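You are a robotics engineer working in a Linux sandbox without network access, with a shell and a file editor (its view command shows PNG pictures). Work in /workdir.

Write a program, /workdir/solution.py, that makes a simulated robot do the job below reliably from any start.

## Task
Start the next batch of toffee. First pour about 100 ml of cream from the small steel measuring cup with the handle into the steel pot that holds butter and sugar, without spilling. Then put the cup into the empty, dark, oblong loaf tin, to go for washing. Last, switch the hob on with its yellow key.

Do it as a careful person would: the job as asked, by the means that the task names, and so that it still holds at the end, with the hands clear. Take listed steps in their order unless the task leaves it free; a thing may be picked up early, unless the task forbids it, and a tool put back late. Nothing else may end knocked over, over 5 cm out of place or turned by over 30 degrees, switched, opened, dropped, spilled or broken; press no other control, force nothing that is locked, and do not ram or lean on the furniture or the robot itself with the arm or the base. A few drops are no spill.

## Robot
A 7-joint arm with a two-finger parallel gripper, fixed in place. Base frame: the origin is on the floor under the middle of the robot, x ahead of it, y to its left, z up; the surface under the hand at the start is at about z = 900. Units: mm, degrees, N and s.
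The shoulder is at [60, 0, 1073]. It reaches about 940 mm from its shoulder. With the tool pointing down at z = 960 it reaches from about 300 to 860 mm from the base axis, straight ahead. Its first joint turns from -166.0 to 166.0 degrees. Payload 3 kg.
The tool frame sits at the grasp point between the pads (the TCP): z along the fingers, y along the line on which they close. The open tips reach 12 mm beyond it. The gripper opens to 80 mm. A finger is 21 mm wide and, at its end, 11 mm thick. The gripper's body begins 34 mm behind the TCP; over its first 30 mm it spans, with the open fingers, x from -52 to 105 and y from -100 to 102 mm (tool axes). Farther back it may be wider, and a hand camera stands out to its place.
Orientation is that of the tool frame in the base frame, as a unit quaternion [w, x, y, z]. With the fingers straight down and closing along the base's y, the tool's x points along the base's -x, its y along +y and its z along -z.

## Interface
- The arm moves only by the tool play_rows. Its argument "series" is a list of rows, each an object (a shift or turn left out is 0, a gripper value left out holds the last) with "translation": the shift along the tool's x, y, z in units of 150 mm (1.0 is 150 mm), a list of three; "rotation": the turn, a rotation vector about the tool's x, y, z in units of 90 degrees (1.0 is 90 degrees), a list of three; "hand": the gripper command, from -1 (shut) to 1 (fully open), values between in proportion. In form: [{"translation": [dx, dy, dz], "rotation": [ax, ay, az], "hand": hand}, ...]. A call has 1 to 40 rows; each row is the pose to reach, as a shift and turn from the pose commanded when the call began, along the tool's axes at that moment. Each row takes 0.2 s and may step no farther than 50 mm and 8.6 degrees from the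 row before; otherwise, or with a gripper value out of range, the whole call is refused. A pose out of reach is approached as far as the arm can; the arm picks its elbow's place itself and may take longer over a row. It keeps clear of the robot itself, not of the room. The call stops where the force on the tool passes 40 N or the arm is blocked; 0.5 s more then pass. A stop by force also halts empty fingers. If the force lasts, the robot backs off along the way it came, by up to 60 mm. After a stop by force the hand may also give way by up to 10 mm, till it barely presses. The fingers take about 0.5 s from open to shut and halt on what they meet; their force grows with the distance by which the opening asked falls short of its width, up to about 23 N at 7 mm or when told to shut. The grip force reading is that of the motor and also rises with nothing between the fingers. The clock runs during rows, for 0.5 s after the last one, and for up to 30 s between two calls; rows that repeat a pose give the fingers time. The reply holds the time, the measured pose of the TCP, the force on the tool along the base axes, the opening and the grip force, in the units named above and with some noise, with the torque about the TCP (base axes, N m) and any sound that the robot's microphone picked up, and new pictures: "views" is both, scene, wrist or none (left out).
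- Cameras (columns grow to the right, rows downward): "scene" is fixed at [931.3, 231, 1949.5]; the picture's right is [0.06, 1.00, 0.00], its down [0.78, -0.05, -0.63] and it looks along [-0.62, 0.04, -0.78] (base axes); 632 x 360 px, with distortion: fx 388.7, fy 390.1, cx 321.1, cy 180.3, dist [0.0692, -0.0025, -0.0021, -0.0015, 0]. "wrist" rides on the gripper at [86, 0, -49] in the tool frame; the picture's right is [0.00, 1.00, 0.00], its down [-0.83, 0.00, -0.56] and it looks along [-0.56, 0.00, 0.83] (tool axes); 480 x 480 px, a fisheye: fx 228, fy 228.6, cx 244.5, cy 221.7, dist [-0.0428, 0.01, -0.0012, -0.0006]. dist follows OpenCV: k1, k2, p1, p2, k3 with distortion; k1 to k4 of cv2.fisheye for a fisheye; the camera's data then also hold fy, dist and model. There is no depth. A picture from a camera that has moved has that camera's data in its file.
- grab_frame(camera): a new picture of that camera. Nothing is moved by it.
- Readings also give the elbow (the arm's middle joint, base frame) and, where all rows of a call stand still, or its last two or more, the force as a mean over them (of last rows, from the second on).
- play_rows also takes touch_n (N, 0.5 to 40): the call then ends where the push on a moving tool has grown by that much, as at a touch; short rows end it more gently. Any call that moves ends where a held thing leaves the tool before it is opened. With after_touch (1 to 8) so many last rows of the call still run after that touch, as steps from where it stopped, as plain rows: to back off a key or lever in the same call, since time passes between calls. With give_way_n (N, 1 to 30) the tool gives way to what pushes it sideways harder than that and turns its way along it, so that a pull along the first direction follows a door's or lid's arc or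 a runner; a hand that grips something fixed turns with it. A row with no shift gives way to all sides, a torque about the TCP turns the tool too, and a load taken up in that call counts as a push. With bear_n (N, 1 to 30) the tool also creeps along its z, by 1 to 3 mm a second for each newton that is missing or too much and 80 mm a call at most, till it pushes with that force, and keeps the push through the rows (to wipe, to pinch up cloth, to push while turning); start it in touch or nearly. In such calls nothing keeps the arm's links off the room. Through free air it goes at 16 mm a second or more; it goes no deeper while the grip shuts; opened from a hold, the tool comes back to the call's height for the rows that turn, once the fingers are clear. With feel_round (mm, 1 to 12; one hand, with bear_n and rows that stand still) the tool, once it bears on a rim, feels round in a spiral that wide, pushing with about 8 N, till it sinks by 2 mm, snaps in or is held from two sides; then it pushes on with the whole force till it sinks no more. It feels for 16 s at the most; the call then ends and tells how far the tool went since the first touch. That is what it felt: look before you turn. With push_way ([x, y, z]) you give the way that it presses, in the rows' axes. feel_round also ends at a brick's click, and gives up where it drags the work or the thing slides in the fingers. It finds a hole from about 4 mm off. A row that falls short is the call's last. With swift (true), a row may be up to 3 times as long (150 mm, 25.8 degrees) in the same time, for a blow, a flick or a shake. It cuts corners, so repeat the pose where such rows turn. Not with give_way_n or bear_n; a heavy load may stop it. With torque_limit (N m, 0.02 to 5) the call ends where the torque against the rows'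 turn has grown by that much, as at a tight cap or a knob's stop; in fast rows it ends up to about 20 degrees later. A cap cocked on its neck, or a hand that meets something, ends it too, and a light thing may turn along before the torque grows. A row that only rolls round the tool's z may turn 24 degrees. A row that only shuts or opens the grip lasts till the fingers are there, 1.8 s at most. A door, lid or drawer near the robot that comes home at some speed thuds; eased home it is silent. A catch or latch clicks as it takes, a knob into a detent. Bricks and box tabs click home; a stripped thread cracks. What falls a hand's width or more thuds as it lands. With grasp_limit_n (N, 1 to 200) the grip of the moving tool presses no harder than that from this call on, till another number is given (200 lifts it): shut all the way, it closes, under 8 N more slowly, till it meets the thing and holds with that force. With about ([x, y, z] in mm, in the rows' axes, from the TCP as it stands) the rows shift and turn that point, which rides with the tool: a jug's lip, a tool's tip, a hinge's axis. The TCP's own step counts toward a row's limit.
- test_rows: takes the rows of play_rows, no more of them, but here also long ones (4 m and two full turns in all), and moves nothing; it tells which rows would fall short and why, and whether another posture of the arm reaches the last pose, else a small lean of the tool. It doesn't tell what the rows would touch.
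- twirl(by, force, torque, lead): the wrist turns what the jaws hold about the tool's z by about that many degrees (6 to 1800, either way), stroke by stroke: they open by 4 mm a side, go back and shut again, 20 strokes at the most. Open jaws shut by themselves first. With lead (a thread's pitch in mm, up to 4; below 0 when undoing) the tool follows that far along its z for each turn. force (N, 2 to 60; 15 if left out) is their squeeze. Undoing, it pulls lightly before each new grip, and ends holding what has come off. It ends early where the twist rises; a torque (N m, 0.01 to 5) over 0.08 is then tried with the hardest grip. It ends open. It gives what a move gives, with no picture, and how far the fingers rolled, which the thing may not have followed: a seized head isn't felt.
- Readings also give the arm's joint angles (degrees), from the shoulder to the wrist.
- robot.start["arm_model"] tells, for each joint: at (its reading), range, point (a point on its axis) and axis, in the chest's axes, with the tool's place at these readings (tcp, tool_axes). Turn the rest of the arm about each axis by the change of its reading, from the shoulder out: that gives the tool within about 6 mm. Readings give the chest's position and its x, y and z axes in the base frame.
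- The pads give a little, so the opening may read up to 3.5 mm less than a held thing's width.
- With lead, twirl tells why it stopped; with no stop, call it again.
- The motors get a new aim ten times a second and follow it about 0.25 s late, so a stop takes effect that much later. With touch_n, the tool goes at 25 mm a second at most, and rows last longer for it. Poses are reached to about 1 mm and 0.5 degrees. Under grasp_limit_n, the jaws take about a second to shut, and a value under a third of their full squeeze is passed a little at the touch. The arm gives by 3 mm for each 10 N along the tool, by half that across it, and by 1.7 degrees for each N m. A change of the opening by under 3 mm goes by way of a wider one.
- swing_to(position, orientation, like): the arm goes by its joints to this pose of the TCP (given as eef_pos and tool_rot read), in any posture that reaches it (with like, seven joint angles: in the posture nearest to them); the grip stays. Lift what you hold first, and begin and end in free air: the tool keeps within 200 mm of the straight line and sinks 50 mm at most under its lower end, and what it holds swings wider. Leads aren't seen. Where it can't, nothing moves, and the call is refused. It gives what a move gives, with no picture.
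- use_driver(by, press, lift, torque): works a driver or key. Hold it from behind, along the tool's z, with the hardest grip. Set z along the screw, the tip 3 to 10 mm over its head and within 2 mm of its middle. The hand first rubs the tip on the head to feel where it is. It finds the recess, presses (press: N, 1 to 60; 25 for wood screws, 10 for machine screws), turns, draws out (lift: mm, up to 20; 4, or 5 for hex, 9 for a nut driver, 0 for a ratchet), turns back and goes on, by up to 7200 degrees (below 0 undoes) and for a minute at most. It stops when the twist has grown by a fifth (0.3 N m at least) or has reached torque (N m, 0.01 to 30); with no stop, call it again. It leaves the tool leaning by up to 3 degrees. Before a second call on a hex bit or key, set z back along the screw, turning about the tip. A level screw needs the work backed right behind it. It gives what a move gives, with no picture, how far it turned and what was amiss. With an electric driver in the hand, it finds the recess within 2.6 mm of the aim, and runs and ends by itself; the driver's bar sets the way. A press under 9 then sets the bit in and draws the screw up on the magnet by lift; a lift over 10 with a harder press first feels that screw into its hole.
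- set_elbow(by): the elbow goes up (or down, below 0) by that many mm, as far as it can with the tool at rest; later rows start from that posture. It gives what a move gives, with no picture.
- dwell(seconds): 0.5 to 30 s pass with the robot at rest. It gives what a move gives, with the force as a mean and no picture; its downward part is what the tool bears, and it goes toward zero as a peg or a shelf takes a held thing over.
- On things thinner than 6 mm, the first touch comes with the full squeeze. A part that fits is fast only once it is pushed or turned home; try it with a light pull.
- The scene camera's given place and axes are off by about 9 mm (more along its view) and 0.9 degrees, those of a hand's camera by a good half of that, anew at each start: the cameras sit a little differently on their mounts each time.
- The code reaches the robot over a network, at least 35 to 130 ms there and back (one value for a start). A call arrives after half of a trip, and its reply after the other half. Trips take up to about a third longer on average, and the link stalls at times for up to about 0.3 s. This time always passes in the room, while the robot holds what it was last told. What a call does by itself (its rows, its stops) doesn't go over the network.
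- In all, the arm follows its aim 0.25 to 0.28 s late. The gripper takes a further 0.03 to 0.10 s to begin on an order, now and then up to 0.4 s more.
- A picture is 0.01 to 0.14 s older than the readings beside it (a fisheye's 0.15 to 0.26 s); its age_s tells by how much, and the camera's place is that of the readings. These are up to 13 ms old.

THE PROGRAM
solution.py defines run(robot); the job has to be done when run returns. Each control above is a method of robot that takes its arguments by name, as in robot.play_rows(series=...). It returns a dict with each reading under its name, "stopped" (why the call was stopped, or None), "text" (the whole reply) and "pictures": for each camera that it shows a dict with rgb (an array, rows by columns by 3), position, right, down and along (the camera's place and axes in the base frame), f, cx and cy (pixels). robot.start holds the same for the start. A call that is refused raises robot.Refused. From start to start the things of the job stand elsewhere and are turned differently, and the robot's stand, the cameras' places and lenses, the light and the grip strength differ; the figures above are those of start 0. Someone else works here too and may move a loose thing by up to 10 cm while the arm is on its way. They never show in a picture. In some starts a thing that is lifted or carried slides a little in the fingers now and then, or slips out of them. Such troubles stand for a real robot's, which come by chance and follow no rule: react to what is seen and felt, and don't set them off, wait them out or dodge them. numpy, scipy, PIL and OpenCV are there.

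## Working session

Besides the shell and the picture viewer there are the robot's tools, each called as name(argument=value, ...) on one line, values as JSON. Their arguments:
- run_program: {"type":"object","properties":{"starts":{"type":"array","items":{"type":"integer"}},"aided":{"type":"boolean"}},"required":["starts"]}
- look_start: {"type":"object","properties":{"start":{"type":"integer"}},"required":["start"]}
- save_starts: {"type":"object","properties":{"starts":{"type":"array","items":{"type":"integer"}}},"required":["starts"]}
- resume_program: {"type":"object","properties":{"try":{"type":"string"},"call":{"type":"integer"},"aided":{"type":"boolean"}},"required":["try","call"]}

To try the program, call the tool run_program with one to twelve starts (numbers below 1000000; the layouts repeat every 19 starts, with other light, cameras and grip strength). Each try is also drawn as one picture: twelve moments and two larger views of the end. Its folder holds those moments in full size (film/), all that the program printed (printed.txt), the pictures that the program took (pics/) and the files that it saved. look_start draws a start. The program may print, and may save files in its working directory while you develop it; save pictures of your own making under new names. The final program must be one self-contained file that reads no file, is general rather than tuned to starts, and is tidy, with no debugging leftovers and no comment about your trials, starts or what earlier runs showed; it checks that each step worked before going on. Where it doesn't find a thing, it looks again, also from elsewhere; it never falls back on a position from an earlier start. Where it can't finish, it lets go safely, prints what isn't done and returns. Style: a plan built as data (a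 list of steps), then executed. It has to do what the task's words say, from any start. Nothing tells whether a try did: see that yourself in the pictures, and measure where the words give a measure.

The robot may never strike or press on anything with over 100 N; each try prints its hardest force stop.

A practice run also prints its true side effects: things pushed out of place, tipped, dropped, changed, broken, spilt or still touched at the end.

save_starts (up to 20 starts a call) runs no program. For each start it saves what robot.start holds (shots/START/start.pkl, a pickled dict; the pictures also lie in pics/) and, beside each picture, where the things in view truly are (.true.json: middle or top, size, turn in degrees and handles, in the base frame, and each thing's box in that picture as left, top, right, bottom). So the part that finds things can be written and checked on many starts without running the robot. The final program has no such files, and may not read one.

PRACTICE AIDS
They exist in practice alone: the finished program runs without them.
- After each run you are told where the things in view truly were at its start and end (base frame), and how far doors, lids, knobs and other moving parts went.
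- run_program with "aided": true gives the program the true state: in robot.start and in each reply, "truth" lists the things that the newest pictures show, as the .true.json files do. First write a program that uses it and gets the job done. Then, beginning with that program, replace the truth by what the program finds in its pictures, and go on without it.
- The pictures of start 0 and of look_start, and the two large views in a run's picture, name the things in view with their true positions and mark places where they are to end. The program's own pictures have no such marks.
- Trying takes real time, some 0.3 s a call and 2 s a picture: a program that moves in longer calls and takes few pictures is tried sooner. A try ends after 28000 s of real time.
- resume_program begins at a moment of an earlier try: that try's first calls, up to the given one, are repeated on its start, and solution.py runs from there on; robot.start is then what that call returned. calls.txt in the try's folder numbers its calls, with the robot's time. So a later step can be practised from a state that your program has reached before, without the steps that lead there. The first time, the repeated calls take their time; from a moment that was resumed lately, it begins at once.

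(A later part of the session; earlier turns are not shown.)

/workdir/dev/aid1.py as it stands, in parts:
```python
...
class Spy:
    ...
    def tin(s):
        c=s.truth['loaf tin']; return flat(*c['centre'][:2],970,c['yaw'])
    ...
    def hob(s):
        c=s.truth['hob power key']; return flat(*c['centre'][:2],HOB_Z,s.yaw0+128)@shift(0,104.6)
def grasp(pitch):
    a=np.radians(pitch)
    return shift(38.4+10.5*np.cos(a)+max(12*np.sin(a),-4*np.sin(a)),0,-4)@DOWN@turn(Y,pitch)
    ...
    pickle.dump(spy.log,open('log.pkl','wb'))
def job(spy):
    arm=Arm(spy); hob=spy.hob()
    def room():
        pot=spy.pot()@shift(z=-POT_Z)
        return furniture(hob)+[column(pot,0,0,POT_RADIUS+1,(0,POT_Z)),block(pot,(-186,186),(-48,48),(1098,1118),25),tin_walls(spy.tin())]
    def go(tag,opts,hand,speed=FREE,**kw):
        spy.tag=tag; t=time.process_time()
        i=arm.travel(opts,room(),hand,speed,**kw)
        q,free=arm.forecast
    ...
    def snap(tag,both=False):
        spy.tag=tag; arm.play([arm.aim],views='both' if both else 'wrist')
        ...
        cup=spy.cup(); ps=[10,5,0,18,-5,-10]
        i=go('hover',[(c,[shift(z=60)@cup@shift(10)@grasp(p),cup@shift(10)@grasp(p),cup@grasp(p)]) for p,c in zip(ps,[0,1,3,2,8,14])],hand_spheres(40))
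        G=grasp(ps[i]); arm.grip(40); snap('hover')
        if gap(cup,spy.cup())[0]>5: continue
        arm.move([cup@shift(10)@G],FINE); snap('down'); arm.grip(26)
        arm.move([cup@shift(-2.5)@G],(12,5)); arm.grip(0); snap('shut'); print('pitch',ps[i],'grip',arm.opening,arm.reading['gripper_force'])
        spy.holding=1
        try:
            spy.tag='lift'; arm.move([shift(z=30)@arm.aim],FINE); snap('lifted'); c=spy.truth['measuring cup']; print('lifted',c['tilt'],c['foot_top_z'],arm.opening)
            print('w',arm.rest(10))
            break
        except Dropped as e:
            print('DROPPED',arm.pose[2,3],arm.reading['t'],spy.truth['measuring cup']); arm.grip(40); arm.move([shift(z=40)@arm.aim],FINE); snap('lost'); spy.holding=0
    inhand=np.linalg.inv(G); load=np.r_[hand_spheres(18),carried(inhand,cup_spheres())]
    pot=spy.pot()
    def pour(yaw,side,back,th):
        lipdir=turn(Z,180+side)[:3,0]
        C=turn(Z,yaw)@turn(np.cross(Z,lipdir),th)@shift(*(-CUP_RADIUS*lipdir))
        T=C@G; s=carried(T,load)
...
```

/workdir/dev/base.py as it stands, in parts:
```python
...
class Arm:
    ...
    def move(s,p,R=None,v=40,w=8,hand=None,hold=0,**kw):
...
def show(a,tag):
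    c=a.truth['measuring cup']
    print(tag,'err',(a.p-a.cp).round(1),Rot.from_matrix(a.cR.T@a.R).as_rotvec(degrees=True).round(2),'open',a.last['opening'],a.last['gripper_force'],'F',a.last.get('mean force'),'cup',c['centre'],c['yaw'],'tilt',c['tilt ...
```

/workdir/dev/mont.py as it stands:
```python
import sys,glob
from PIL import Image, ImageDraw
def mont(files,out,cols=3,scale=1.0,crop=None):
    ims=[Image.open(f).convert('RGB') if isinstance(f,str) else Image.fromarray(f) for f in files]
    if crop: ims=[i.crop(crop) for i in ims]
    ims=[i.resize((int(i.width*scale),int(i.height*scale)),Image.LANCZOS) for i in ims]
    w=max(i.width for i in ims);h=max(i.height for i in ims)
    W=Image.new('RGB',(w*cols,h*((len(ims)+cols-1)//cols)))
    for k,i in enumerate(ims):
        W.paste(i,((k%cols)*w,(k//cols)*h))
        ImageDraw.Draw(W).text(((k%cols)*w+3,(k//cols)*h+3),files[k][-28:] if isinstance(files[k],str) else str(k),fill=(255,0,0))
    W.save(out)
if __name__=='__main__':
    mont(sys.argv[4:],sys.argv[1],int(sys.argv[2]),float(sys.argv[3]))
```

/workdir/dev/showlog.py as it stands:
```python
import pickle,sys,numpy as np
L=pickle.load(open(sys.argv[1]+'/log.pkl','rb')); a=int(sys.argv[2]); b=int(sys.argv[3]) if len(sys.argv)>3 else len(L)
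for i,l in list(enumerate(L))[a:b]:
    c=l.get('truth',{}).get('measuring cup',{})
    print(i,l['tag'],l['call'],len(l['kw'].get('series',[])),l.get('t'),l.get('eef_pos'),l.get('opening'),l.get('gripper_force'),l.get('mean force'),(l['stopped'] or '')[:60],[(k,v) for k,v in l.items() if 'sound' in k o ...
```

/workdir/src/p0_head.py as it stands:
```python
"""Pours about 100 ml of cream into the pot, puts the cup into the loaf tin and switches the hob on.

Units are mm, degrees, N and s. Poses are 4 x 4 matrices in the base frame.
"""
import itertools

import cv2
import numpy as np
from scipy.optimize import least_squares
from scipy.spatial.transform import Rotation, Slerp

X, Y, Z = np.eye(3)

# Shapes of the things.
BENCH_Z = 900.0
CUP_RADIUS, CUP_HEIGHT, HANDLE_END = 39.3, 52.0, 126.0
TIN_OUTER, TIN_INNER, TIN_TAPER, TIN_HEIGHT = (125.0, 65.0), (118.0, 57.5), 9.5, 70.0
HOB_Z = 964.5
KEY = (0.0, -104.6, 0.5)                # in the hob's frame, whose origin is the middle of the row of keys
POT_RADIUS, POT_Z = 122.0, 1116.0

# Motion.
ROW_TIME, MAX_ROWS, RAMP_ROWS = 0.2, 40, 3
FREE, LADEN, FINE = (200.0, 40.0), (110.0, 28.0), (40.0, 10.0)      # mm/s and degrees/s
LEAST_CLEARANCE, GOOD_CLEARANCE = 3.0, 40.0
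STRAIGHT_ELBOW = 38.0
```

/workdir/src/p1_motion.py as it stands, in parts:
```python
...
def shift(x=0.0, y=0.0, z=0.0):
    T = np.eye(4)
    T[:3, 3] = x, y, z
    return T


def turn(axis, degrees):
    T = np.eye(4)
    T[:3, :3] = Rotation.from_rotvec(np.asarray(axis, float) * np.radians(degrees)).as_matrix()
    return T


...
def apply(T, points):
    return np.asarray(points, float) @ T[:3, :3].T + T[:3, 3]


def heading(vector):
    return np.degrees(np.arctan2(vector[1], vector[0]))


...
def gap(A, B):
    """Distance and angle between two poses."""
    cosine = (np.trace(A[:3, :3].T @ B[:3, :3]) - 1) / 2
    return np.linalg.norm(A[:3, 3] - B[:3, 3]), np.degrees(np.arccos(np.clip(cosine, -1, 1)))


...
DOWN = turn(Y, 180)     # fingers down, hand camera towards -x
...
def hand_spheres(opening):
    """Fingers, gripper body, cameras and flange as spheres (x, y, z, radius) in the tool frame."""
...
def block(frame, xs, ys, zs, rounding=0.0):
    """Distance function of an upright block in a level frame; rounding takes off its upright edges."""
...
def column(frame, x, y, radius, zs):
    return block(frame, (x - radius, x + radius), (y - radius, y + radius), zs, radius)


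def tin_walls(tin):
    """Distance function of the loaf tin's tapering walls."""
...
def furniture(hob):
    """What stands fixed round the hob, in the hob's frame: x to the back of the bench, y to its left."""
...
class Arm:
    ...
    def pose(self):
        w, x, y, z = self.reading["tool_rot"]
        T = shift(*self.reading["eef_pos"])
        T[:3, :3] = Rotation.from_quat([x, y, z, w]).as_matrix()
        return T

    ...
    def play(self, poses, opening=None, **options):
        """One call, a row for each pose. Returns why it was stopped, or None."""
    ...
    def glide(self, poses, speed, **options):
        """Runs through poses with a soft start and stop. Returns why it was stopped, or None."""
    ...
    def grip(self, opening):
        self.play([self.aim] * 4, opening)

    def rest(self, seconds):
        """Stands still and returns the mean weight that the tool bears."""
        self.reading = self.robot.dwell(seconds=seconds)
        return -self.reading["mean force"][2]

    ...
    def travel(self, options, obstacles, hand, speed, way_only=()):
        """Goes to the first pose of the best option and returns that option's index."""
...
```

View /workdir/runs/005_start1/film.png

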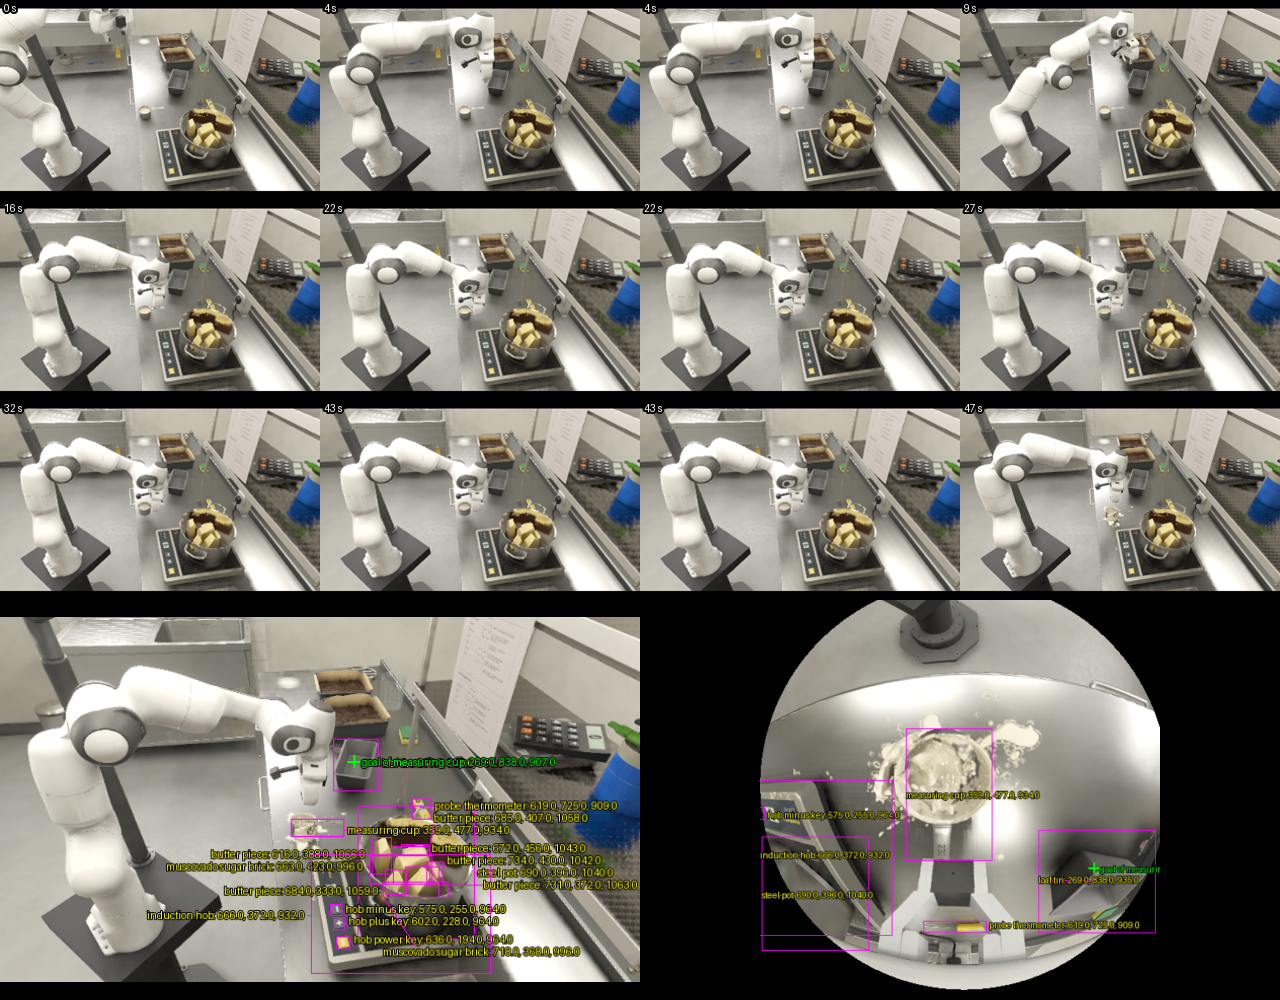

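```bash
cd /workdir; cat runs/005_start1/calls.txt | cut -c1-200; cat dev/base.py; python3 dev/mont.py /tmp/m.png 3 1.0 runs/005_start1/pics/013_wrist.png runs/005_start1/pics/018_wrist.png runs/005_start1/pics/020_wrist.png
```

```text
1 3.4 s play_rows
2 4.2 s play_rows
3 8.2 s play_rows
4 9.0 s play_rows
5 12.9 s play_rows
6 13.8 s play_rows
7 16.4 s play_rows
8 18.0 s play_rows
9 18.8 s play_rows
10 21.8 s play_rows
11 22.6 s play_rows
12 24.3 s play_rows
13 26.9 s play_rows
14 28.5 s play_rows
15 29.3 s play_rows
16 31.6 s play_rows
17 32.4 s play_rows
18 43.0 s dwell
19 46.6 s play_rows
import numpy as np, pickle
from scipy.spatial.transform import Rotation as Rot, Slerp
def quat2R(q): return Rot.from_quat([q[1],q[2],q[3],q[0]]).as_matrix()
def Rz(d): return Rot.from_euler('z',d,degrees=True).as_matrix()
def Ry(d): return Rot.from_euler('y',d,degrees=True).as_matrix()
def Rx(d): return Rot.from_euler('x',d,degrees=True).as_matrix()
DOWN=np.diag([-1.,1,-1])
class Arm:
    def __init__(s,robot):
        s.r=robot; s.last=robot.start; s.n=0; s.log=[]; s.truth={}; s.take(robot.start); s.cp,s.cR=s.p,s.R
    def take(s,rep,tag=''):
        s.last=rep
        for t in rep.get('truth',[]) or []: s.truth[t['name']]=t
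        if rep.get('pictures'):
            s.log.append(dict(rep,tag=tag))
        return rep
    @property
    def p(s): return np.array(s.last['eef_pos'])
    @property
    def R(s): return quat2R(s.last['tool_rot'])
    def rows(s,poses,hand=None,tag='',**kw):
        p0,R0=s.cp,s.cR
        rows=[]
        for p,R in poses:
            r={'translation':list(map(float,R0.T@(p-p0)/150)),'rotation':list(map(float,Rot.from_matrix(R0.T@R).as_rotvec(degrees=True)/90))}
            if hand is not None: r['hand']=hand
            rows.append(r)
        rep=s.take(s.r.play_rows(series=rows,**kw),tag)
        s.cp,s.cR=poses[-1]
        if rep['stopped'] or np.linalg.norm(s.cp-s.p)>5: print('RESYNC',rep['stopped'],s.cp-s.p); s.cp,s.cR=s.p,s.R
        return rep
    def move(s,p,R=None,v=40,w=8,hand=None,hold=0,**kw):
        p=np.array(p,float); R=s.cR if R is None else R
        p0,R0=s.cp,s.cR
        rv=Rot.from_matrix(R0.T@R).as_rotvec()
        n=max(1,int(np.ceil(max(np.linalg.norm(p-p0)/v,np.degrees(np.linalg.norm(rv))/w))))
        P=[(p0+(p-p0)*k/n,R0@Rot.from_rotvec(rv*k/n).as_matrix()) for k in range(1,n+1)]+[(p,R)]*hold
        while len(P)>40:
            s.rows(P[:30],hand=hand); P=P[30:]
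        rep=s.rows(P,hand=hand,**kw)
        if rep['stopped']: print('STOPPED',rep['stopped'])
        return rep
    def save(s): pickle.dump(s.log,open('log.pkl','wb'))

def weigh(a,s=10,tag=''):
    r=a.take(a.r.dwell(seconds=s)); print('W',tag,r['t'],r['mean force'],r['opening'],r['gripper_force']); return r
def show(a,tag):
    c=a.truth['measuring cup']
    print(tag,'err',(a.p-a.cp).round(1),Rot.from_matrix(a.cR.T@a.R).as_rotvec(degrees=True).round(2),'open',a.last['opening'],a.last['gripper_force'],'F',a.last.get('mean force'),'cup',c['centre'],c['yaw'],'tilt',c['tilt'],c['foot_top_z'])
```

View /tmp/m.png

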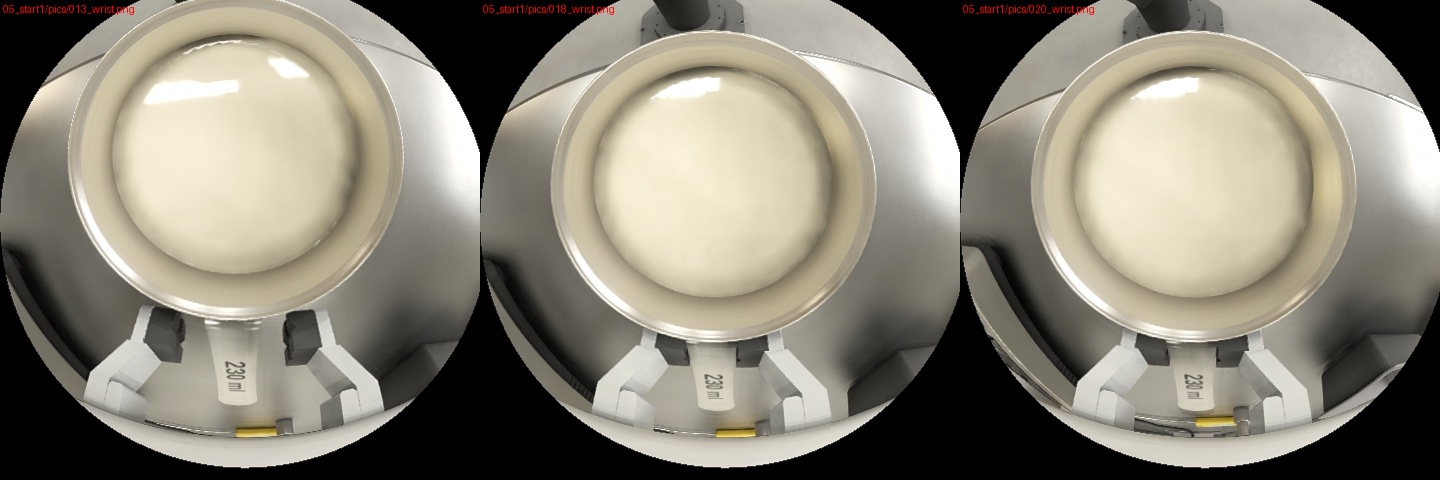

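```bash
cd /workdir; cat dev/base.py > solution.py; cat >> solution.py <<'E'
def run(robot):
    a=Arm(robot); print(sorted(robot.start.keys()))
    for k in range(12):
        r=a.move(a.cp+[0,0,15],v=4,views='wrist'); show(a,f'up{k}')
        if r['stopped']: break
E
```

```text
(no output)
```

resume_program(try="005_start1", call=18, aided=true)

```text
start 1: the program ran to its end; ended at 45 s after 2 calls; force stops 0; side effects: none; picture: runs/006_start1/film.png
truly, at the start (base frame, mm): measuring cup middle [302.0, 477.0, 926.0], turned 43.0 degrees; steel pot middle [690.0, 396.0, 1040.0], turned -83.0 degrees; loaf tin middle [269.0, 838.0, 935.0], turned -67.0 degrees; hob power key middle [636.0, 194.0, 964.0], slid to -0.0 (shut 0.0, open 2.0)
truly, at the end (base frame, mm): measuring cup middle [299.0, 475.0, 926.0], turned 44.0 degrees; steel pot middle [690.0, 396.0, 1040.0], turned -83.0 degrees; loaf tin middle [269.0, 838.0, 935.0], turned -67.0 degrees; hob power key middle [636.0, 194.0, 964.0], slid to -0.0 (shut 0.0, open 2.0); butter piece middle [616.0, 388.0, 1066.0], turned -135.0 degrees; hob minus key middle [575.0, 255.0, 964.0], slid to -0.0 (shut 0.0, open 2.0); muscovado sugar brick middle [663.0, 423.0, 996.0], turned -135.0 degrees; butter piece middle [672.0, 456.0, 1043.0], turned -131.0 degrees; induction hob middle [666.0, 372.0, 932.0], turned -45.0 degrees; hob plus key middle [602.0, 228.0, 964.0], slid to -0.0 (shut 0.0, open 2.0); butter piece middle [685.0, 407.0, 1058.0], turned -121.0 degrees; probe thermometer middle [619.0, 725.0, 909.0], turned -45.0 degrees; butter piece middle [684.0, 333.0, 1059.0], turned -123.0 degrees; cloth drawer middle [97.0, 762.0, 757.0], slid to 0.0 (shut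 0.0, open 400.0); muscovado sugar brick middle [718.0, 368.0, 996.0], turned -135.0 degrees; butter piece middle [734.0, 430.0, 1042.0], turned -125.0 degrees
truly, parts that move: hob power key slides from 0 (shut) to 2 (open) mm: -0 at the start, -0 to -0 on the way, -0 at the end; hob minus key slides from 0 (shut) to 2 (open) mm: -0 at the start, -0 to -0 on the way, -0 at the end; hob plus key slides from 0 (shut) to 2 (open) mm: -0 at the start, -0 to -0 on the way, -0 at the end; cloth drawer slides from 0 (shut) to 400 (open) mm: 0 at the start, 0 to 0 on the way, 0 at the end
['arm_model', 'chest axes', 'chest position', 'eef_pos', 'elbow', 'ft_force', 'gripper_force', 'joint angles', 'mean force', 'opening', 'pictures', 'stopped', 't', 'text', 'tool_rot', 'truth', 'wrist_torque']
up0 err [ 0.  -0.1  0.5] [-0.04  0.11 -0.  ] open 0.0 17.7 F None cup [299.0, 475.0, 926.0] 44.0 tilt 0 [900.0, 952.0]
RESYNC stopped in row 1: the held thing left the tool; the commanded pose is now the measured one [ 0.2  0.3 14.7]
STOPPED stopped in row 1: the held thing left the tool; the commanded pose is now the measured one
up1 err [0. 0. 0.] [0. 0. 0.] open 0.0 17.5 F None cup [299.0, 475.0, 926.0] 44.0 tilt 0 [900.0, 952.0]
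```

```bash
cd /workdir; python3 - <<'E'
s=open('dev/aid1.py').read()
s=s.replace("arm.move([shift(z=30)@arm.aim],FINE); snap('lifted')","arm.move([shift(z=90)@arm.aim],(20,5)); snap('lifted')")
s=s.replace("            print('w',arm.rest(10))\n","")
open('dev/aid1.py','w').write(s)
E
cat src/p0_head.py src/p1_motion.py dev/aid1.py > solution.py; echo "SIDES=(90,-90); ANGLES=(20,30,40,50,60,70,90); BACK=False" >> solution.py
```

```text
(no output)
```

run_program(starts=[1,3], aided=true)

```text
start 1: the program ran to its end; ended at 379 s after 75 calls; force stops 0; side effects: none; picture: runs/007_start1/film.png
truly, at the start (base frame, mm): measuring cup middle [302.0, 477.0, 926.0], turned 43.0 degrees; steel pot middle [690.0, 396.0, 1040.0], turned -83.0 degrees; loaf tin middle [269.0, 838.0, 935.0], turned -67.0 degrees; hob power key middle [636.0, 194.0, 964.0], slid to -0.0 (shut 0.0, open 2.0)
truly, at the end (base frame, mm): measuring cup middle [246.0, 868.0, 930.0], turned 137.0 degrees; steel pot middle [690.0, 396.0, 1040.0], turned -83.0 degrees; loaf tin middle [269.0, 838.0, 935.0], turned -67.0 degrees; hob power key middle [636.0, 194.0, 964.0], slid to -0.0 (shut 0.0, open 2.0); hob plus key middle [602.0, 228.0, 964.0], slid to -0.0 (shut 0.0, open 2.0); hob minus key middle [575.0, 255.0, 964.0], slid to -0.0 (shut 0.0, open 2.0); butter piece middle [684.0, 333.0, 1059.0], turned -123.0 degrees; bench scale power key middle [749.0, 100.0, 939.0], slid to -0.0 (shut 0.0, open 2.0); butter piece middle [616.0, 388.0, 1066.0], turned -135.0 degrees; butter piece middle [731.0, 372.0, 1063.0], turned -117.0 degrees; induction hob middle [666.0, 372.0, 932.0], turned -45.0 degrees; butter piece middle [685.0, 407.0, 1058.0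], turned -121.0 degrees; muscovado sugar brick middle [663.0, 423.0, 996.0], turned -135.0 degrees; butter piece middle [734.0, 430.0, 1042.0], turned -125.0 degrees; butter piece middle [672.0, 456.0, 1043.0], turned -131.0 degrees; bench scale middle [870.0, 124.0, 939.0], turned -45.0 degrees
truly, parts that move: hob power key slides from 0 (shut) to 2 (open) mm: -0 at the start, -0 to 1.3 on the way, -0 at the end; hob minus key slides from 0 (shut) to 2 (open) mm: -0 at the start, -0 to -0 on the way, -0 at the end; hob plus key slides from 0 (shut) to 2 (open) mm: -0 at the start, -0 to -0 on the way, -0 at the end; cloth drawer slides from 0 (shut) to 400 (open) mm: 0 at the start, 0 to 0 on the way, 0 at the end; thermometer power key slides from 0 (shut) to 2 (open) mm: -0 at the start, -0 to -0 on the way, -0 at the end; spice scale tare key slides from 0 (shut) to 2 (open) mm: -0 at the start, -0 to -0 on the way, -0 at the end; calculator plus key slides from 0 (shut) to 2 (open) mm: -0 at the start, -0 to -0 on the way, -0 at the end; calculator equals key slides from 0 (shut) to 2 (open) mm: -0 at the start, -0 to -0 on the way, -0 at the end
survey 0 dq [-2.0, -0.0, 2.0, -0.0, -0.0, -0.0, 0.0] q [58.0, 2.0, -4.0, 90.0, 0.0, 88.0, 9.0] free 176.0 176.0 cpu 0.4
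tinlook 3 dq [1.0, -0.0, -1.0, 1.0, 1.0, -0.0, -0.0] q [74.0, 42.0, 5.0, 42.0, -3.0, 96.0, 1.0] free 142.0 143.0 cpu 0.5
cuplook 0 dq [1.0, -0.0, -0.0, 0.0, -0.0, -0.0, 0.0] q [66.0, -17.0, -1.0, 129.0, -0.0, 68.0, 0.0] free 143.0 203.0 cpu 0.7
hover 0 dq [-1.0, 0.0, 1.0, -0.0, -0.0, 0.0, 0.0] q [62.0, 10.0, -1.0, 114.0, 4.0, 66.0, 17.0] free 95.0 35.0 cpu 0.4
pitch 10 grip 17.5 22.1
lifted 0 [989.0, 1042.0] 17.5
topot 2 dq [1.0, -0.0, -1.0, 0.0, 0.0, -0.0, -0.0] q [37.0, 15.0, -8.0, 85.0, -0.0, 70.0, -166.0] free 14.0 14.0 cpu 1.3
pour 150.0 (90, 5)
at pot 20 [1107.0, 1212.0]
w0 1.94
pour 20 28 [1.84, 1.92] 17.8
pour 30 36 [1.57, 1.64] 17.8
pour 40 44 [1.42, 1.45] 17.7
pour 50 53 [1.07, 1.14] 17.7
pour 60 62 [0.92, 0.94] 17.7
pour 70 71 [0.67, 0.82] 17.4
pour 90 90 [0.8, 0.7] 17.4
w1 0.76
tinside 10 dq [-3.0, 0.0, 3.0, -0.0, -0.0, 0.0, 0.0] q [53.0, 4.0, 14.0, 103.0, -7.0, 65.0, -147.0] free 14.0 157.0 cpu 1.5
totin 9 dq [1.0, -0.0, -2.0, 0.0, 2.0, -0.0, -1.0] q [79.0, 50.0, -2.0, 50.0, -7.0, 58.0, -39.0] free 48.0 7.0 cpu 1.4
tin (np.float64(11.007133308482917), 180, 8, -50, 30, 0, np.float64(5.0), np.float64(11.0))
lower stopped in row 14: the force on the tool changed by as much as was asked; the commanded pose now lies on the row's line, as far along as the tool got
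w -0.31 {'name': 'measuring cup', 'centre': [262.0, 834.0, 975.0], 'size': [165.0, 78.0, 52.0], 'yaw': 138.0, 'tilt': 50, 'foot_top_z': [889.0, 1062.0], 'handles': [[239.0, 840.0, 1024.0]]}
check 7 dq [-0.0, 1.0, 1.0, -1.0, -1.0, 0.0, 0.0] q [78.0, 43.0, -5.0, 41.0, 3.0, 97.0, -1.0] free 99.0 143.0 cpu 1.2
tokey 4 dq [0.0, -0.0, -0.0, 0.0, -1.0, -0.0, 0.0] q [73.0, 6.0, -55.0, 127.0, 40.0, 27.0, -58.0] free 15.0 15.0 cpu 1.3
press stopped in row 15: the force on the tool changed by as much as was asked; the commanded pose now lies on the row's line, as far along as the tool got 0.007695154586713215 [-0.6, 0.0, 1.1] 1.3 [('heard', 'click')]

start 3: the program ran to its end; ended at 376 s after 75 calls; force stops 0; side effects: none; picture: runs/007_start3/film.png
truly, at the start (base frame, mm): measuring cup middle [610.0, 183.0, 926.0], turned 96.0 degrees; steel pot middle [718.0, -209.0, 1040.0], turned -128.0 degrees; loaf tin middle [828.0, 319.0, 935.0], turned 172.0 degrees; hob power key middle [537.0, -313.0, 964.0], slid to -0.0 (shut 0.0, open 2.0); butter piece middle [660.0, -162.0, 1066.0], turned -180.0 degrees; recipe sheet middle [819.0, -114.0, 1488.0]
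truly, at the end (base frame, mm): measuring cup middle [816.0, 327.0, 930.0], turned 166.0 degrees; steel pot middle [718.0, -209.0, 1040.0], turned -128.0 degrees; loaf tin middle [828.0, 319.0, 935.0], turned 171.0 degrees; hob power key middle [537.0, -313.0, 964.0], slid to -0.0 (shut 0.0, open 2.0); hob plus key middle [537.0, -265.0, 964.0], slid to -0.0 (shut 0.0, open 2.0); hob minus key middle [537.0, -227.0, 964.0], slid to -0.0 (shut 0.0, open 2.0); bench scale power key middle [550.0, -459.0, 939.0], slid to -0.0 (shut 0.0, open 2.0); butter piece middle [660.0, -162.0, 1066.0], turned -180.0 degrees; muscovado sugar brick middle [718.0, -247.0, 996.0], turned 180.0 degrees; butter piece middle [730.0, -255.0, 1063.0], turned -162.0 degrees; induction hob middle [684.0, -209.0, 932.0], turned -90.0 degrees; butter piece middle [722.0, -197.0, 1058.0], turned -166.0 degrees; muscovado sugar brick middle [718.0, -170.0, 996.0], turned -180.0 degrees; butter piece middle [773.0, -215.0, 1042.0], turned -170.0 degrees; butter piece middle [748.0, -153.0, 1043.0], turned -176.0 degrees; bench scale middle [653.0, -528.0, 939.0], turned -90.0 degrees
truly, parts that move: hob power key slides from 0 (shut) to 2 (open) mm: -0 at the start, -0 to 1.4 on the way, -0 at the end; hob minus key slides from 0 (shut) to 2 (open) mm: -0 at the start, -0 to -0 on the way, -0 at the end; hob plus key slides from 0 (shut) to 2 (open) mm: -0 at the start, -0 to -0 on the way, -0 at the end; thermometer power key slides from 0 (shut) to 2 (open) mm: -0 at the start, -0 to -0 on the way, -0 at the end; cloth drawer slides from 0 (shut) to 400 (open) mm: 0 at the start, 0 to 0 on the way, 0 at the end; spice scale tare key slides from 0 (shut) to 2 (open) mm: -0 at the start,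 -0 to -0 on the way, -0 at the end; bench scale power key slides from 0 (shut) to 2 (open) mm: -0 at the start, -0 to -0 on the way, -0 at the end; calculator plus key slides from 0 (shut) to 2 (open) mm: -0 at the start, -0 to -0 on the way, -0 at the end
survey 0 dq [-0.0, -0.0, -0.0, 0.0, 0.0, 0.0, -0.0] q [1.0, -11.0, 4.0, 105.0, 1.0, 86.0, 4.0] free 176.0 176.0 cpu 0.5
tinlook 3 dq [0.0, -0.0, -0.0, 0.0, -0.0, -0.0, 0.0] q [14.0, 30.0, 13.0, 63.0, -6.0, 88.0, 3.0] free 47.0 47.0 cpu 0.6
cuplook 0 dq [-0.0, -0.0, 0.0, 0.0, 0.0, -0.0, -0.0] q [5.0, -3.0, 9.0, 115.0, 0.0, 68.0, -0.0] free 47.0 148.0 cpu 0.7
hover 1 dq [-0.0, -0.0, -0.0, 0.0, 0.0, -0.0, -0.0] q [8.0, 11.0, 14.0, 115.0, -9.0, 57.0, -70.0] free 79.0 34.0 cpu 0.5
pitch 5 grip 17.5 20.0
lifted 6 [982.0, 1051.0] 17.5
topot 5 dq [1.0, -0.0, -1.0, -0.0, -0.0, 0.0, 0.0] q [-14.0, 4.0, -9.0, 98.0, -0.0, 72.0, -172.0] free 14.0 14.0 cpu 1.3
pour 150.0 (90, 30)
at pot 14 [1114.0, 1204.0]
w0 1.93
pour 20 24 [1.9, 1.82] 17.5
pour 30 33 [1.91, 1.77] 17.5
pour 40 42 [1.45, 1.48] 17.5
pour 50 52 [1.2, 1.17] 17.5
pour 60 61 [1.09, 0.93] 17.4
pour 70 71 [0.76, 0.88] 17.4
pour 90 90 [0.62, 0.68] 17.3
w1 0.71
tinside 10 dq [0.0, 0.0, -0.0, -0.0, 0.0, 0.0, 0.0] q [3.0, 1.0, 8.0, 105.0, -3.0, 70.0, -150.0] free 14.0 99.0 cpu 1.2
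totin 0 dq [-0.0, -0.0, 0.0, 0.0, -0.0, -0.0, -0.0] q [20.0, 56.0, 12.0, 38.0, -14.0, 77.0, -136.0] free 44.0 10.0 cpu 1.1
tin (4.0, 0, -8, -30, 6, 5, np.float64(9.0), np.float64(10.0))
lower None
w -2.49 {'name': 'measuring cup', 'centre': [816.0, 327.0, 931.0], 'size': [165.0, 78.0, 52.0], 'yaw': 166.0, 'tilt': 1, 'foot_top_z': [904.0, 959.0], 'handles': [[769.0, 338.0, 956.0]]}
check 7 dq [-1.0, 0.0, 1.0, -0.0, -0.0, 0.0, 0.0] q [21.0, 30.0, 2.0, 62.0, -1.0, 88.0, 0.0] free 41.0 47.0 cpu 1.8
tokey 4 dq [-1.0, 0.0, 1.0, -0.0, 0.0, 0.0, -0.0] q [18.0, -3.0, -52.0, 134.0, 33.0, 27.0, -61.0] free 15.0 15.0 cpu 1.9
press stopped in row 14: the force on the tool changed by as much as was asked; the commanded pose now lies on the row's line, as far along as the tool got -0.39230484541326405 [-1.2, 0.2, 1.3] 1.4 [('heard', 'click')]
```

```bash
cd /workdir; ls runs/007_start1/pics | grep png | tr '\n' ' '; python3 dev/showlog.py runs/007_start1 14 30 | cut -c1-200; python3 - <<'E'
import pickle,sys
sys.path.insert(0,'dev')
from mont import mont
L=pickle.load(open('runs/007_start1/log.pkl','rb'))
ims=[l['pictures']['wrist']['rgb'] for l in L if l.get('pictures') and 'wrist' in l['pictures'] and l['tag'] in ('lifted','p0','p20','p30','p40','p50','p60','p70','p90','poured','overtin','intin')]
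mont(ims,'/tmp/m.png',4,0.8)
E
```

```text
000_scene.png 000_wrist.png 002_scene.png 002_wrist.png 004_scene.png 004_wrist.png 006_wrist.png 010_wrist.png 013_wrist.png 018_wrist.png 021_wrist.png 027_scene.png 027_wrist.png 035_wrist.png 041_wrist.png 047_wrist.png 052_wrist.png 057_wrist.png 062_wrist.png 067_wrist.png 071_scene.png 071_wrist.png 075_scene.png 075_wrist.png 077_scene.png 077_wrist.png 079_wrist.png 083_wrist.png 087_scene.png 087_wrist.png 090_wrist.png 094_wrist.png 14 down play_rows 4 27.9 [306.0, 481.1, 947.8] 17.5 22.1 [0.48, -0.17, -0.01]  [] [301.0, 476.0, 926.0] 43.0 0 [900.0, 952.0]
15 shut play_rows 1 28.7 [306.0, 481.1, 947.8] 17.5 22.1 [0.72, -0.28, -0.13]  [] [301.0, 476.0, 926.0] 43.0 0 [900.0, 952.0]
16 lift play_rows 27 34.7 [305.8, 480.4, 1037.5] 17.5 22.1 None  [] [301.0, 476.0, 1016.0] 43.0 0 [989.0, 1042.0]
17 lifted play_rows 1 35.6 [305.7, 480.4, 1037.5] 17.5 21.7 [-0.17, 0.47, -1.92]  [] [301.0, 476.0, 1016.0] 43.0 0 [989.0, 1042.0]
18 topot play_rows 12 39.9 [303.9, 480.0, 1199.1] 17.5 22.0 None  [] [299.0, 475.0, 1177.0] 43.0 1 [1150.0, 1204.0]
19 topot play_rows 32 47.0 [651.7, 326.9, 1200.4] 17.8 21.8 None  [] [654.0, 328.0, 1180.0] -165.0 20 [1127.0, 1233.0]
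20 topot play_rows 5 48.6 [651.6, 327.1, 1180.2] 17.8 22.0 None  [] [654.0, 328.0, 1160.0] -165.0 20 [1107.0, 1212.0]
21 p0 play_rows 1 49.4 [651.5, 327.1, 1180.3] 17.8 22.1 [-0.07, -0.27, -1.97]  [] [654.0, 328.0, 1160.0] -165.0 20 [1107.0, 1212.0]
22 p0 dwell 0 80.0 [651.5, 327.1, 1180.3] 17.8 22.0 [0.09, -0.02, -1.94]  [] [654.0, 328.0, 1160.0] -165.0 20 [1107.0, 1212.0]
23 pouring play_rows 21 84.9 [650.5, 328.5, 1189.7] 17.8 22.1 None  [] [655.0, 322.0, 1170.0] -172.0 28 [1107.0, 1233.0]
24 pouring dwell 0 88.5 [650.6, 328.5, 1190.0] 17.8 21.7 [-0.02, -0.06, -1.84]  [] [655.0, 322.0, 1170.0] -172.0 28 [1107.0, 1234.0]
25 pouring dwell 0 109.0 [650.6, 328.4, 1190.0] 17.8 22.0 [-0.07, 0.04, -1.92]  [] [655.0, 322.0, 1170.0] -172.0 28 [1107.0, 1234.0]
26 p20 play_rows 1 109.9 [650.6, 328.5, 1190.0] 17.8 21.3 [0.04, 0.1, -1.8]  [] [655.0, 322.0, 1170.0] -172.0 28 [1107.0, 1234.0]
27 pouring play_rows 13 113.1 [651.1, 330.1, 1193.2] 17.8 22.1 None  [] [656.0, 321.0, 1175.0] -176.0 36 [1110.0, 1241.0]
28 pouring dwell 0 116.7 [651.1, 330.0, 1193.2] 17.8 22.0 [-0.1, -0.01, -1.57]  [] [656.0, 321.0, 1175.0] -176.0 36 [1110.0, 1241.0]
29 pouring dwell 0 137.3 [651.1, 330.0, 1193.2] 17.8 22.0 [0.0, 0.02, -1.64]  [] [656.0, 321.0, 1175.0] -176.0 36 [1110.0, 1241.0]
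```

View /tmp/m.png

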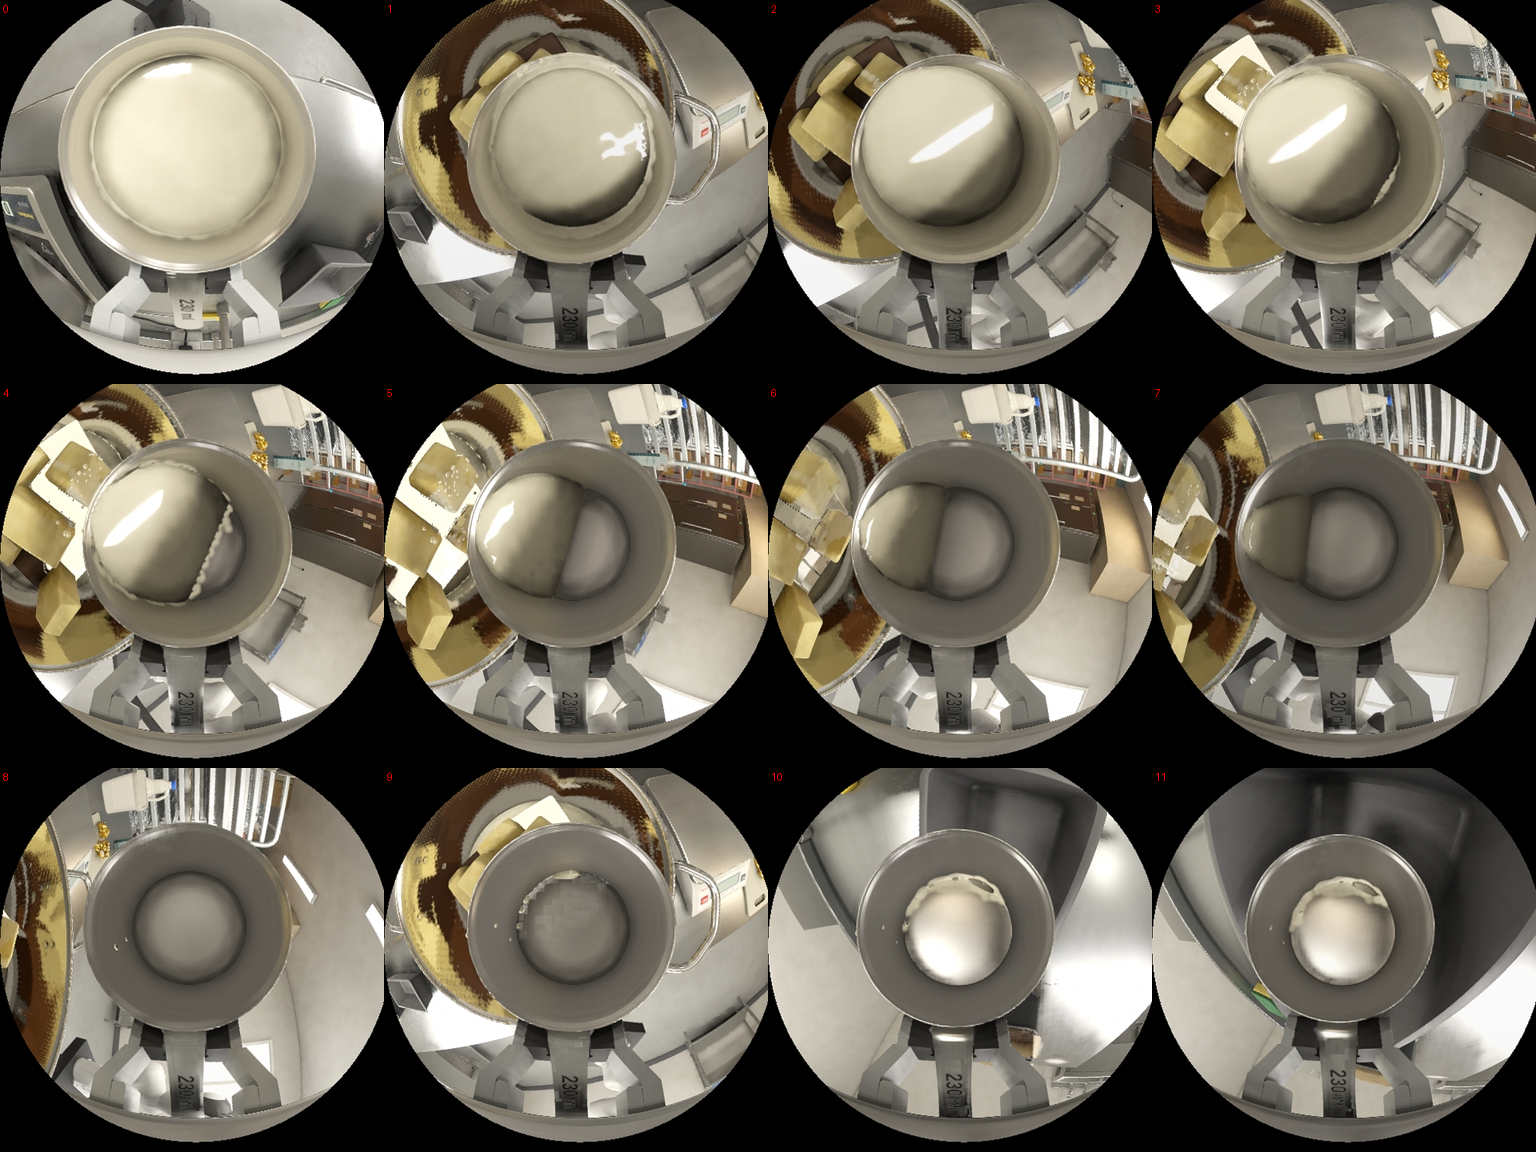

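View /workdir/runs/007_start1/film.png

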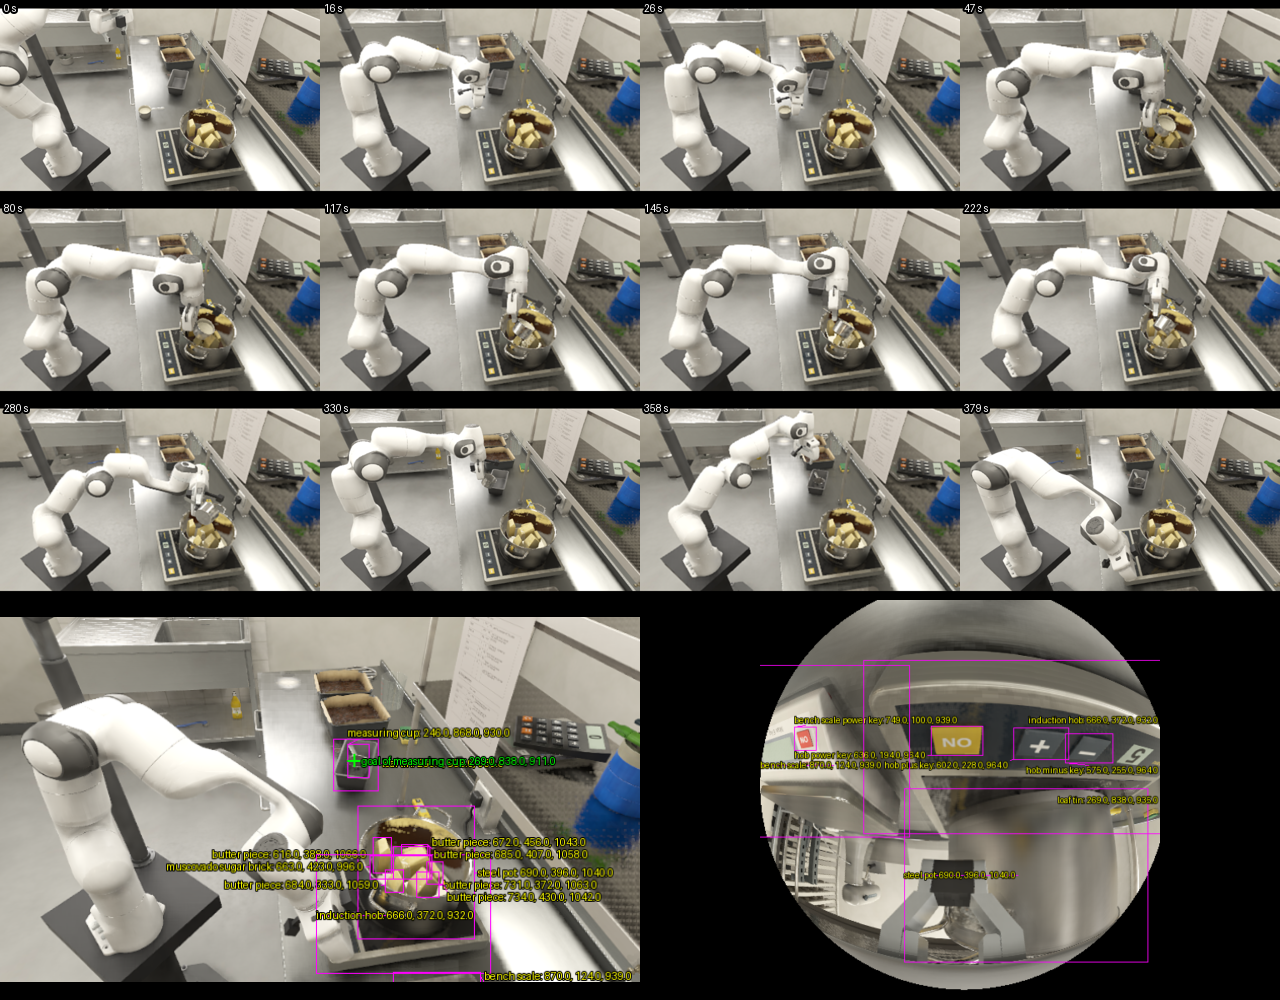

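```bash
cd /workdir
python3 - <<'E'
s=open('dev/aid1.py').read()
open('dev/spy.py','w').write(s[:s.index('def grasp(pitch)')]+s[s.index('def run(robot)'):s.index('def job(spy)')])
E
cat > dev/e4.py <<'E'
def job(spy):
    arm=Arm(spy); hob=spy.hob()
    def room():
        pot=spy.pot()@shift(z=-POT_Z)
        return furniture(hob)+[column(pot,0,0,POT_RADIUS+1,(0,POT_Z)),block(pot,(-186,186),(-48,48),(1098,1118),25),tin_walls(spy.tin())]
    def snap(tag): spy.tag=tag; arm.play([arm.aim],views='wrist')
    last=[None]
    def rep(tag):
        c=spy.truth['measuring cup']; P=np.linalg.inv(arm.pose); a=apply(P,c['centre']); h=apply(P,c['handles'][0])
        v=np.r_[a,h]
        if last[0] is None or abs(v-last[0]).max()>1.8:
            print(' ',tag,arm.reading['t'],'z',arm.pose[2,3].round(),'c',a.round().tolist(),'h',h.round().tolist(),'tilt',c['tilt'],arm.opening,arm.reading['gripper_force']); last[0]=v
    for attempt in range(3):
        cup=spy.cup()
        if MODE=='tail':
            G=shift(58,0,-6)@DOWN@turn(Y,PITCH)
            arm.travel([(0,[shift(z=60)@cup@G,cup@G])],room(),hand_spheres(40),FREE); arm.grip(40); snap('hover')
            if gap(cup,spy.cup())[0]>5: continue
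            arm.move([cup@G],FINE); snap('down'); wide=40
        else:
            Gs=[turn(Z,a)@shift(0,0,-20)@DOWN for a in (50,-50,130,-130)]
            pre=lambda k:shift(*(30*np.sign(Gs[k][0,0])*-Gs[k][:3,0]))
            i=arm.travel([(0,[shift(z=60)@cup@pre(k)@G,cup@pre(k)@G,cup@G]) for k,G in enumerate(Gs)],room(),hand_spheres(80),FREE); G=Gs[i]; arm.grip(80); snap('hover')
            if gap(cup,spy.cup())[0]>5: continue
            arm.move([cup@pre(i)@G],FINE); snap('down'); arm.move([cup@G],(15,5)); print('  slid in',i,(np.linalg.inv(cup)@spy.cup())[:2,3].round(1),heading((np.linalg.inv(cup)@spy.cup())[:3,0]).round()); wide=80
        arm.grip(0); snap('shut'); spy.holding=1; T0=arm.aim; rep('shut')
        try:
            for k in range(6): arm.move([shift(z=15)@arm.aim],(20,5)); rep(f'lift{k}')
            arm.move([shift(z=180)@arm.aim],LADEN); rep('up'); snap('up'); T1=arm.aim; back=-hob[:3,0]
            for k in range(4):
                arm.move([shift(*(back*120))@T1@turn(T1[2,:3],20)],LADEN); rep(f'out{k}'); arm.move([T1],LADEN); rep(f'in{k}')
            arm.rest(10); rep('rest'); snap('end')
            arm.move([shift(z=25)@T0],LADEN); rep('low'); arm.glide([T0],FINE,touch_n=3); arm.grip(wide); break
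        except Dropped:
            print('  DROPPED',arm.reading['t'],arm.pose[2,3]); arm.grip(wide); arm.move([shift(z=60)@arm.aim],FINE); spy.holding=0; last[0]=None
E
mk(){ cat src/p0_head.py src/p1_motion.py dev/spy.py $1 > solution.py; echo "$2" >> solution.py; }; mk dev/e4.py "MODE='tail'; PITCH=22"; cat > dev/mk.sh <<'E'
#!/bin/bash
cd /workdir; cat src/p0_head.py src/p1_motion.py dev/spy.py $1 > solution.py; echo "$2" >> solution.py
E
chmod +x dev/mk.sh
```

```text
(no output)
```

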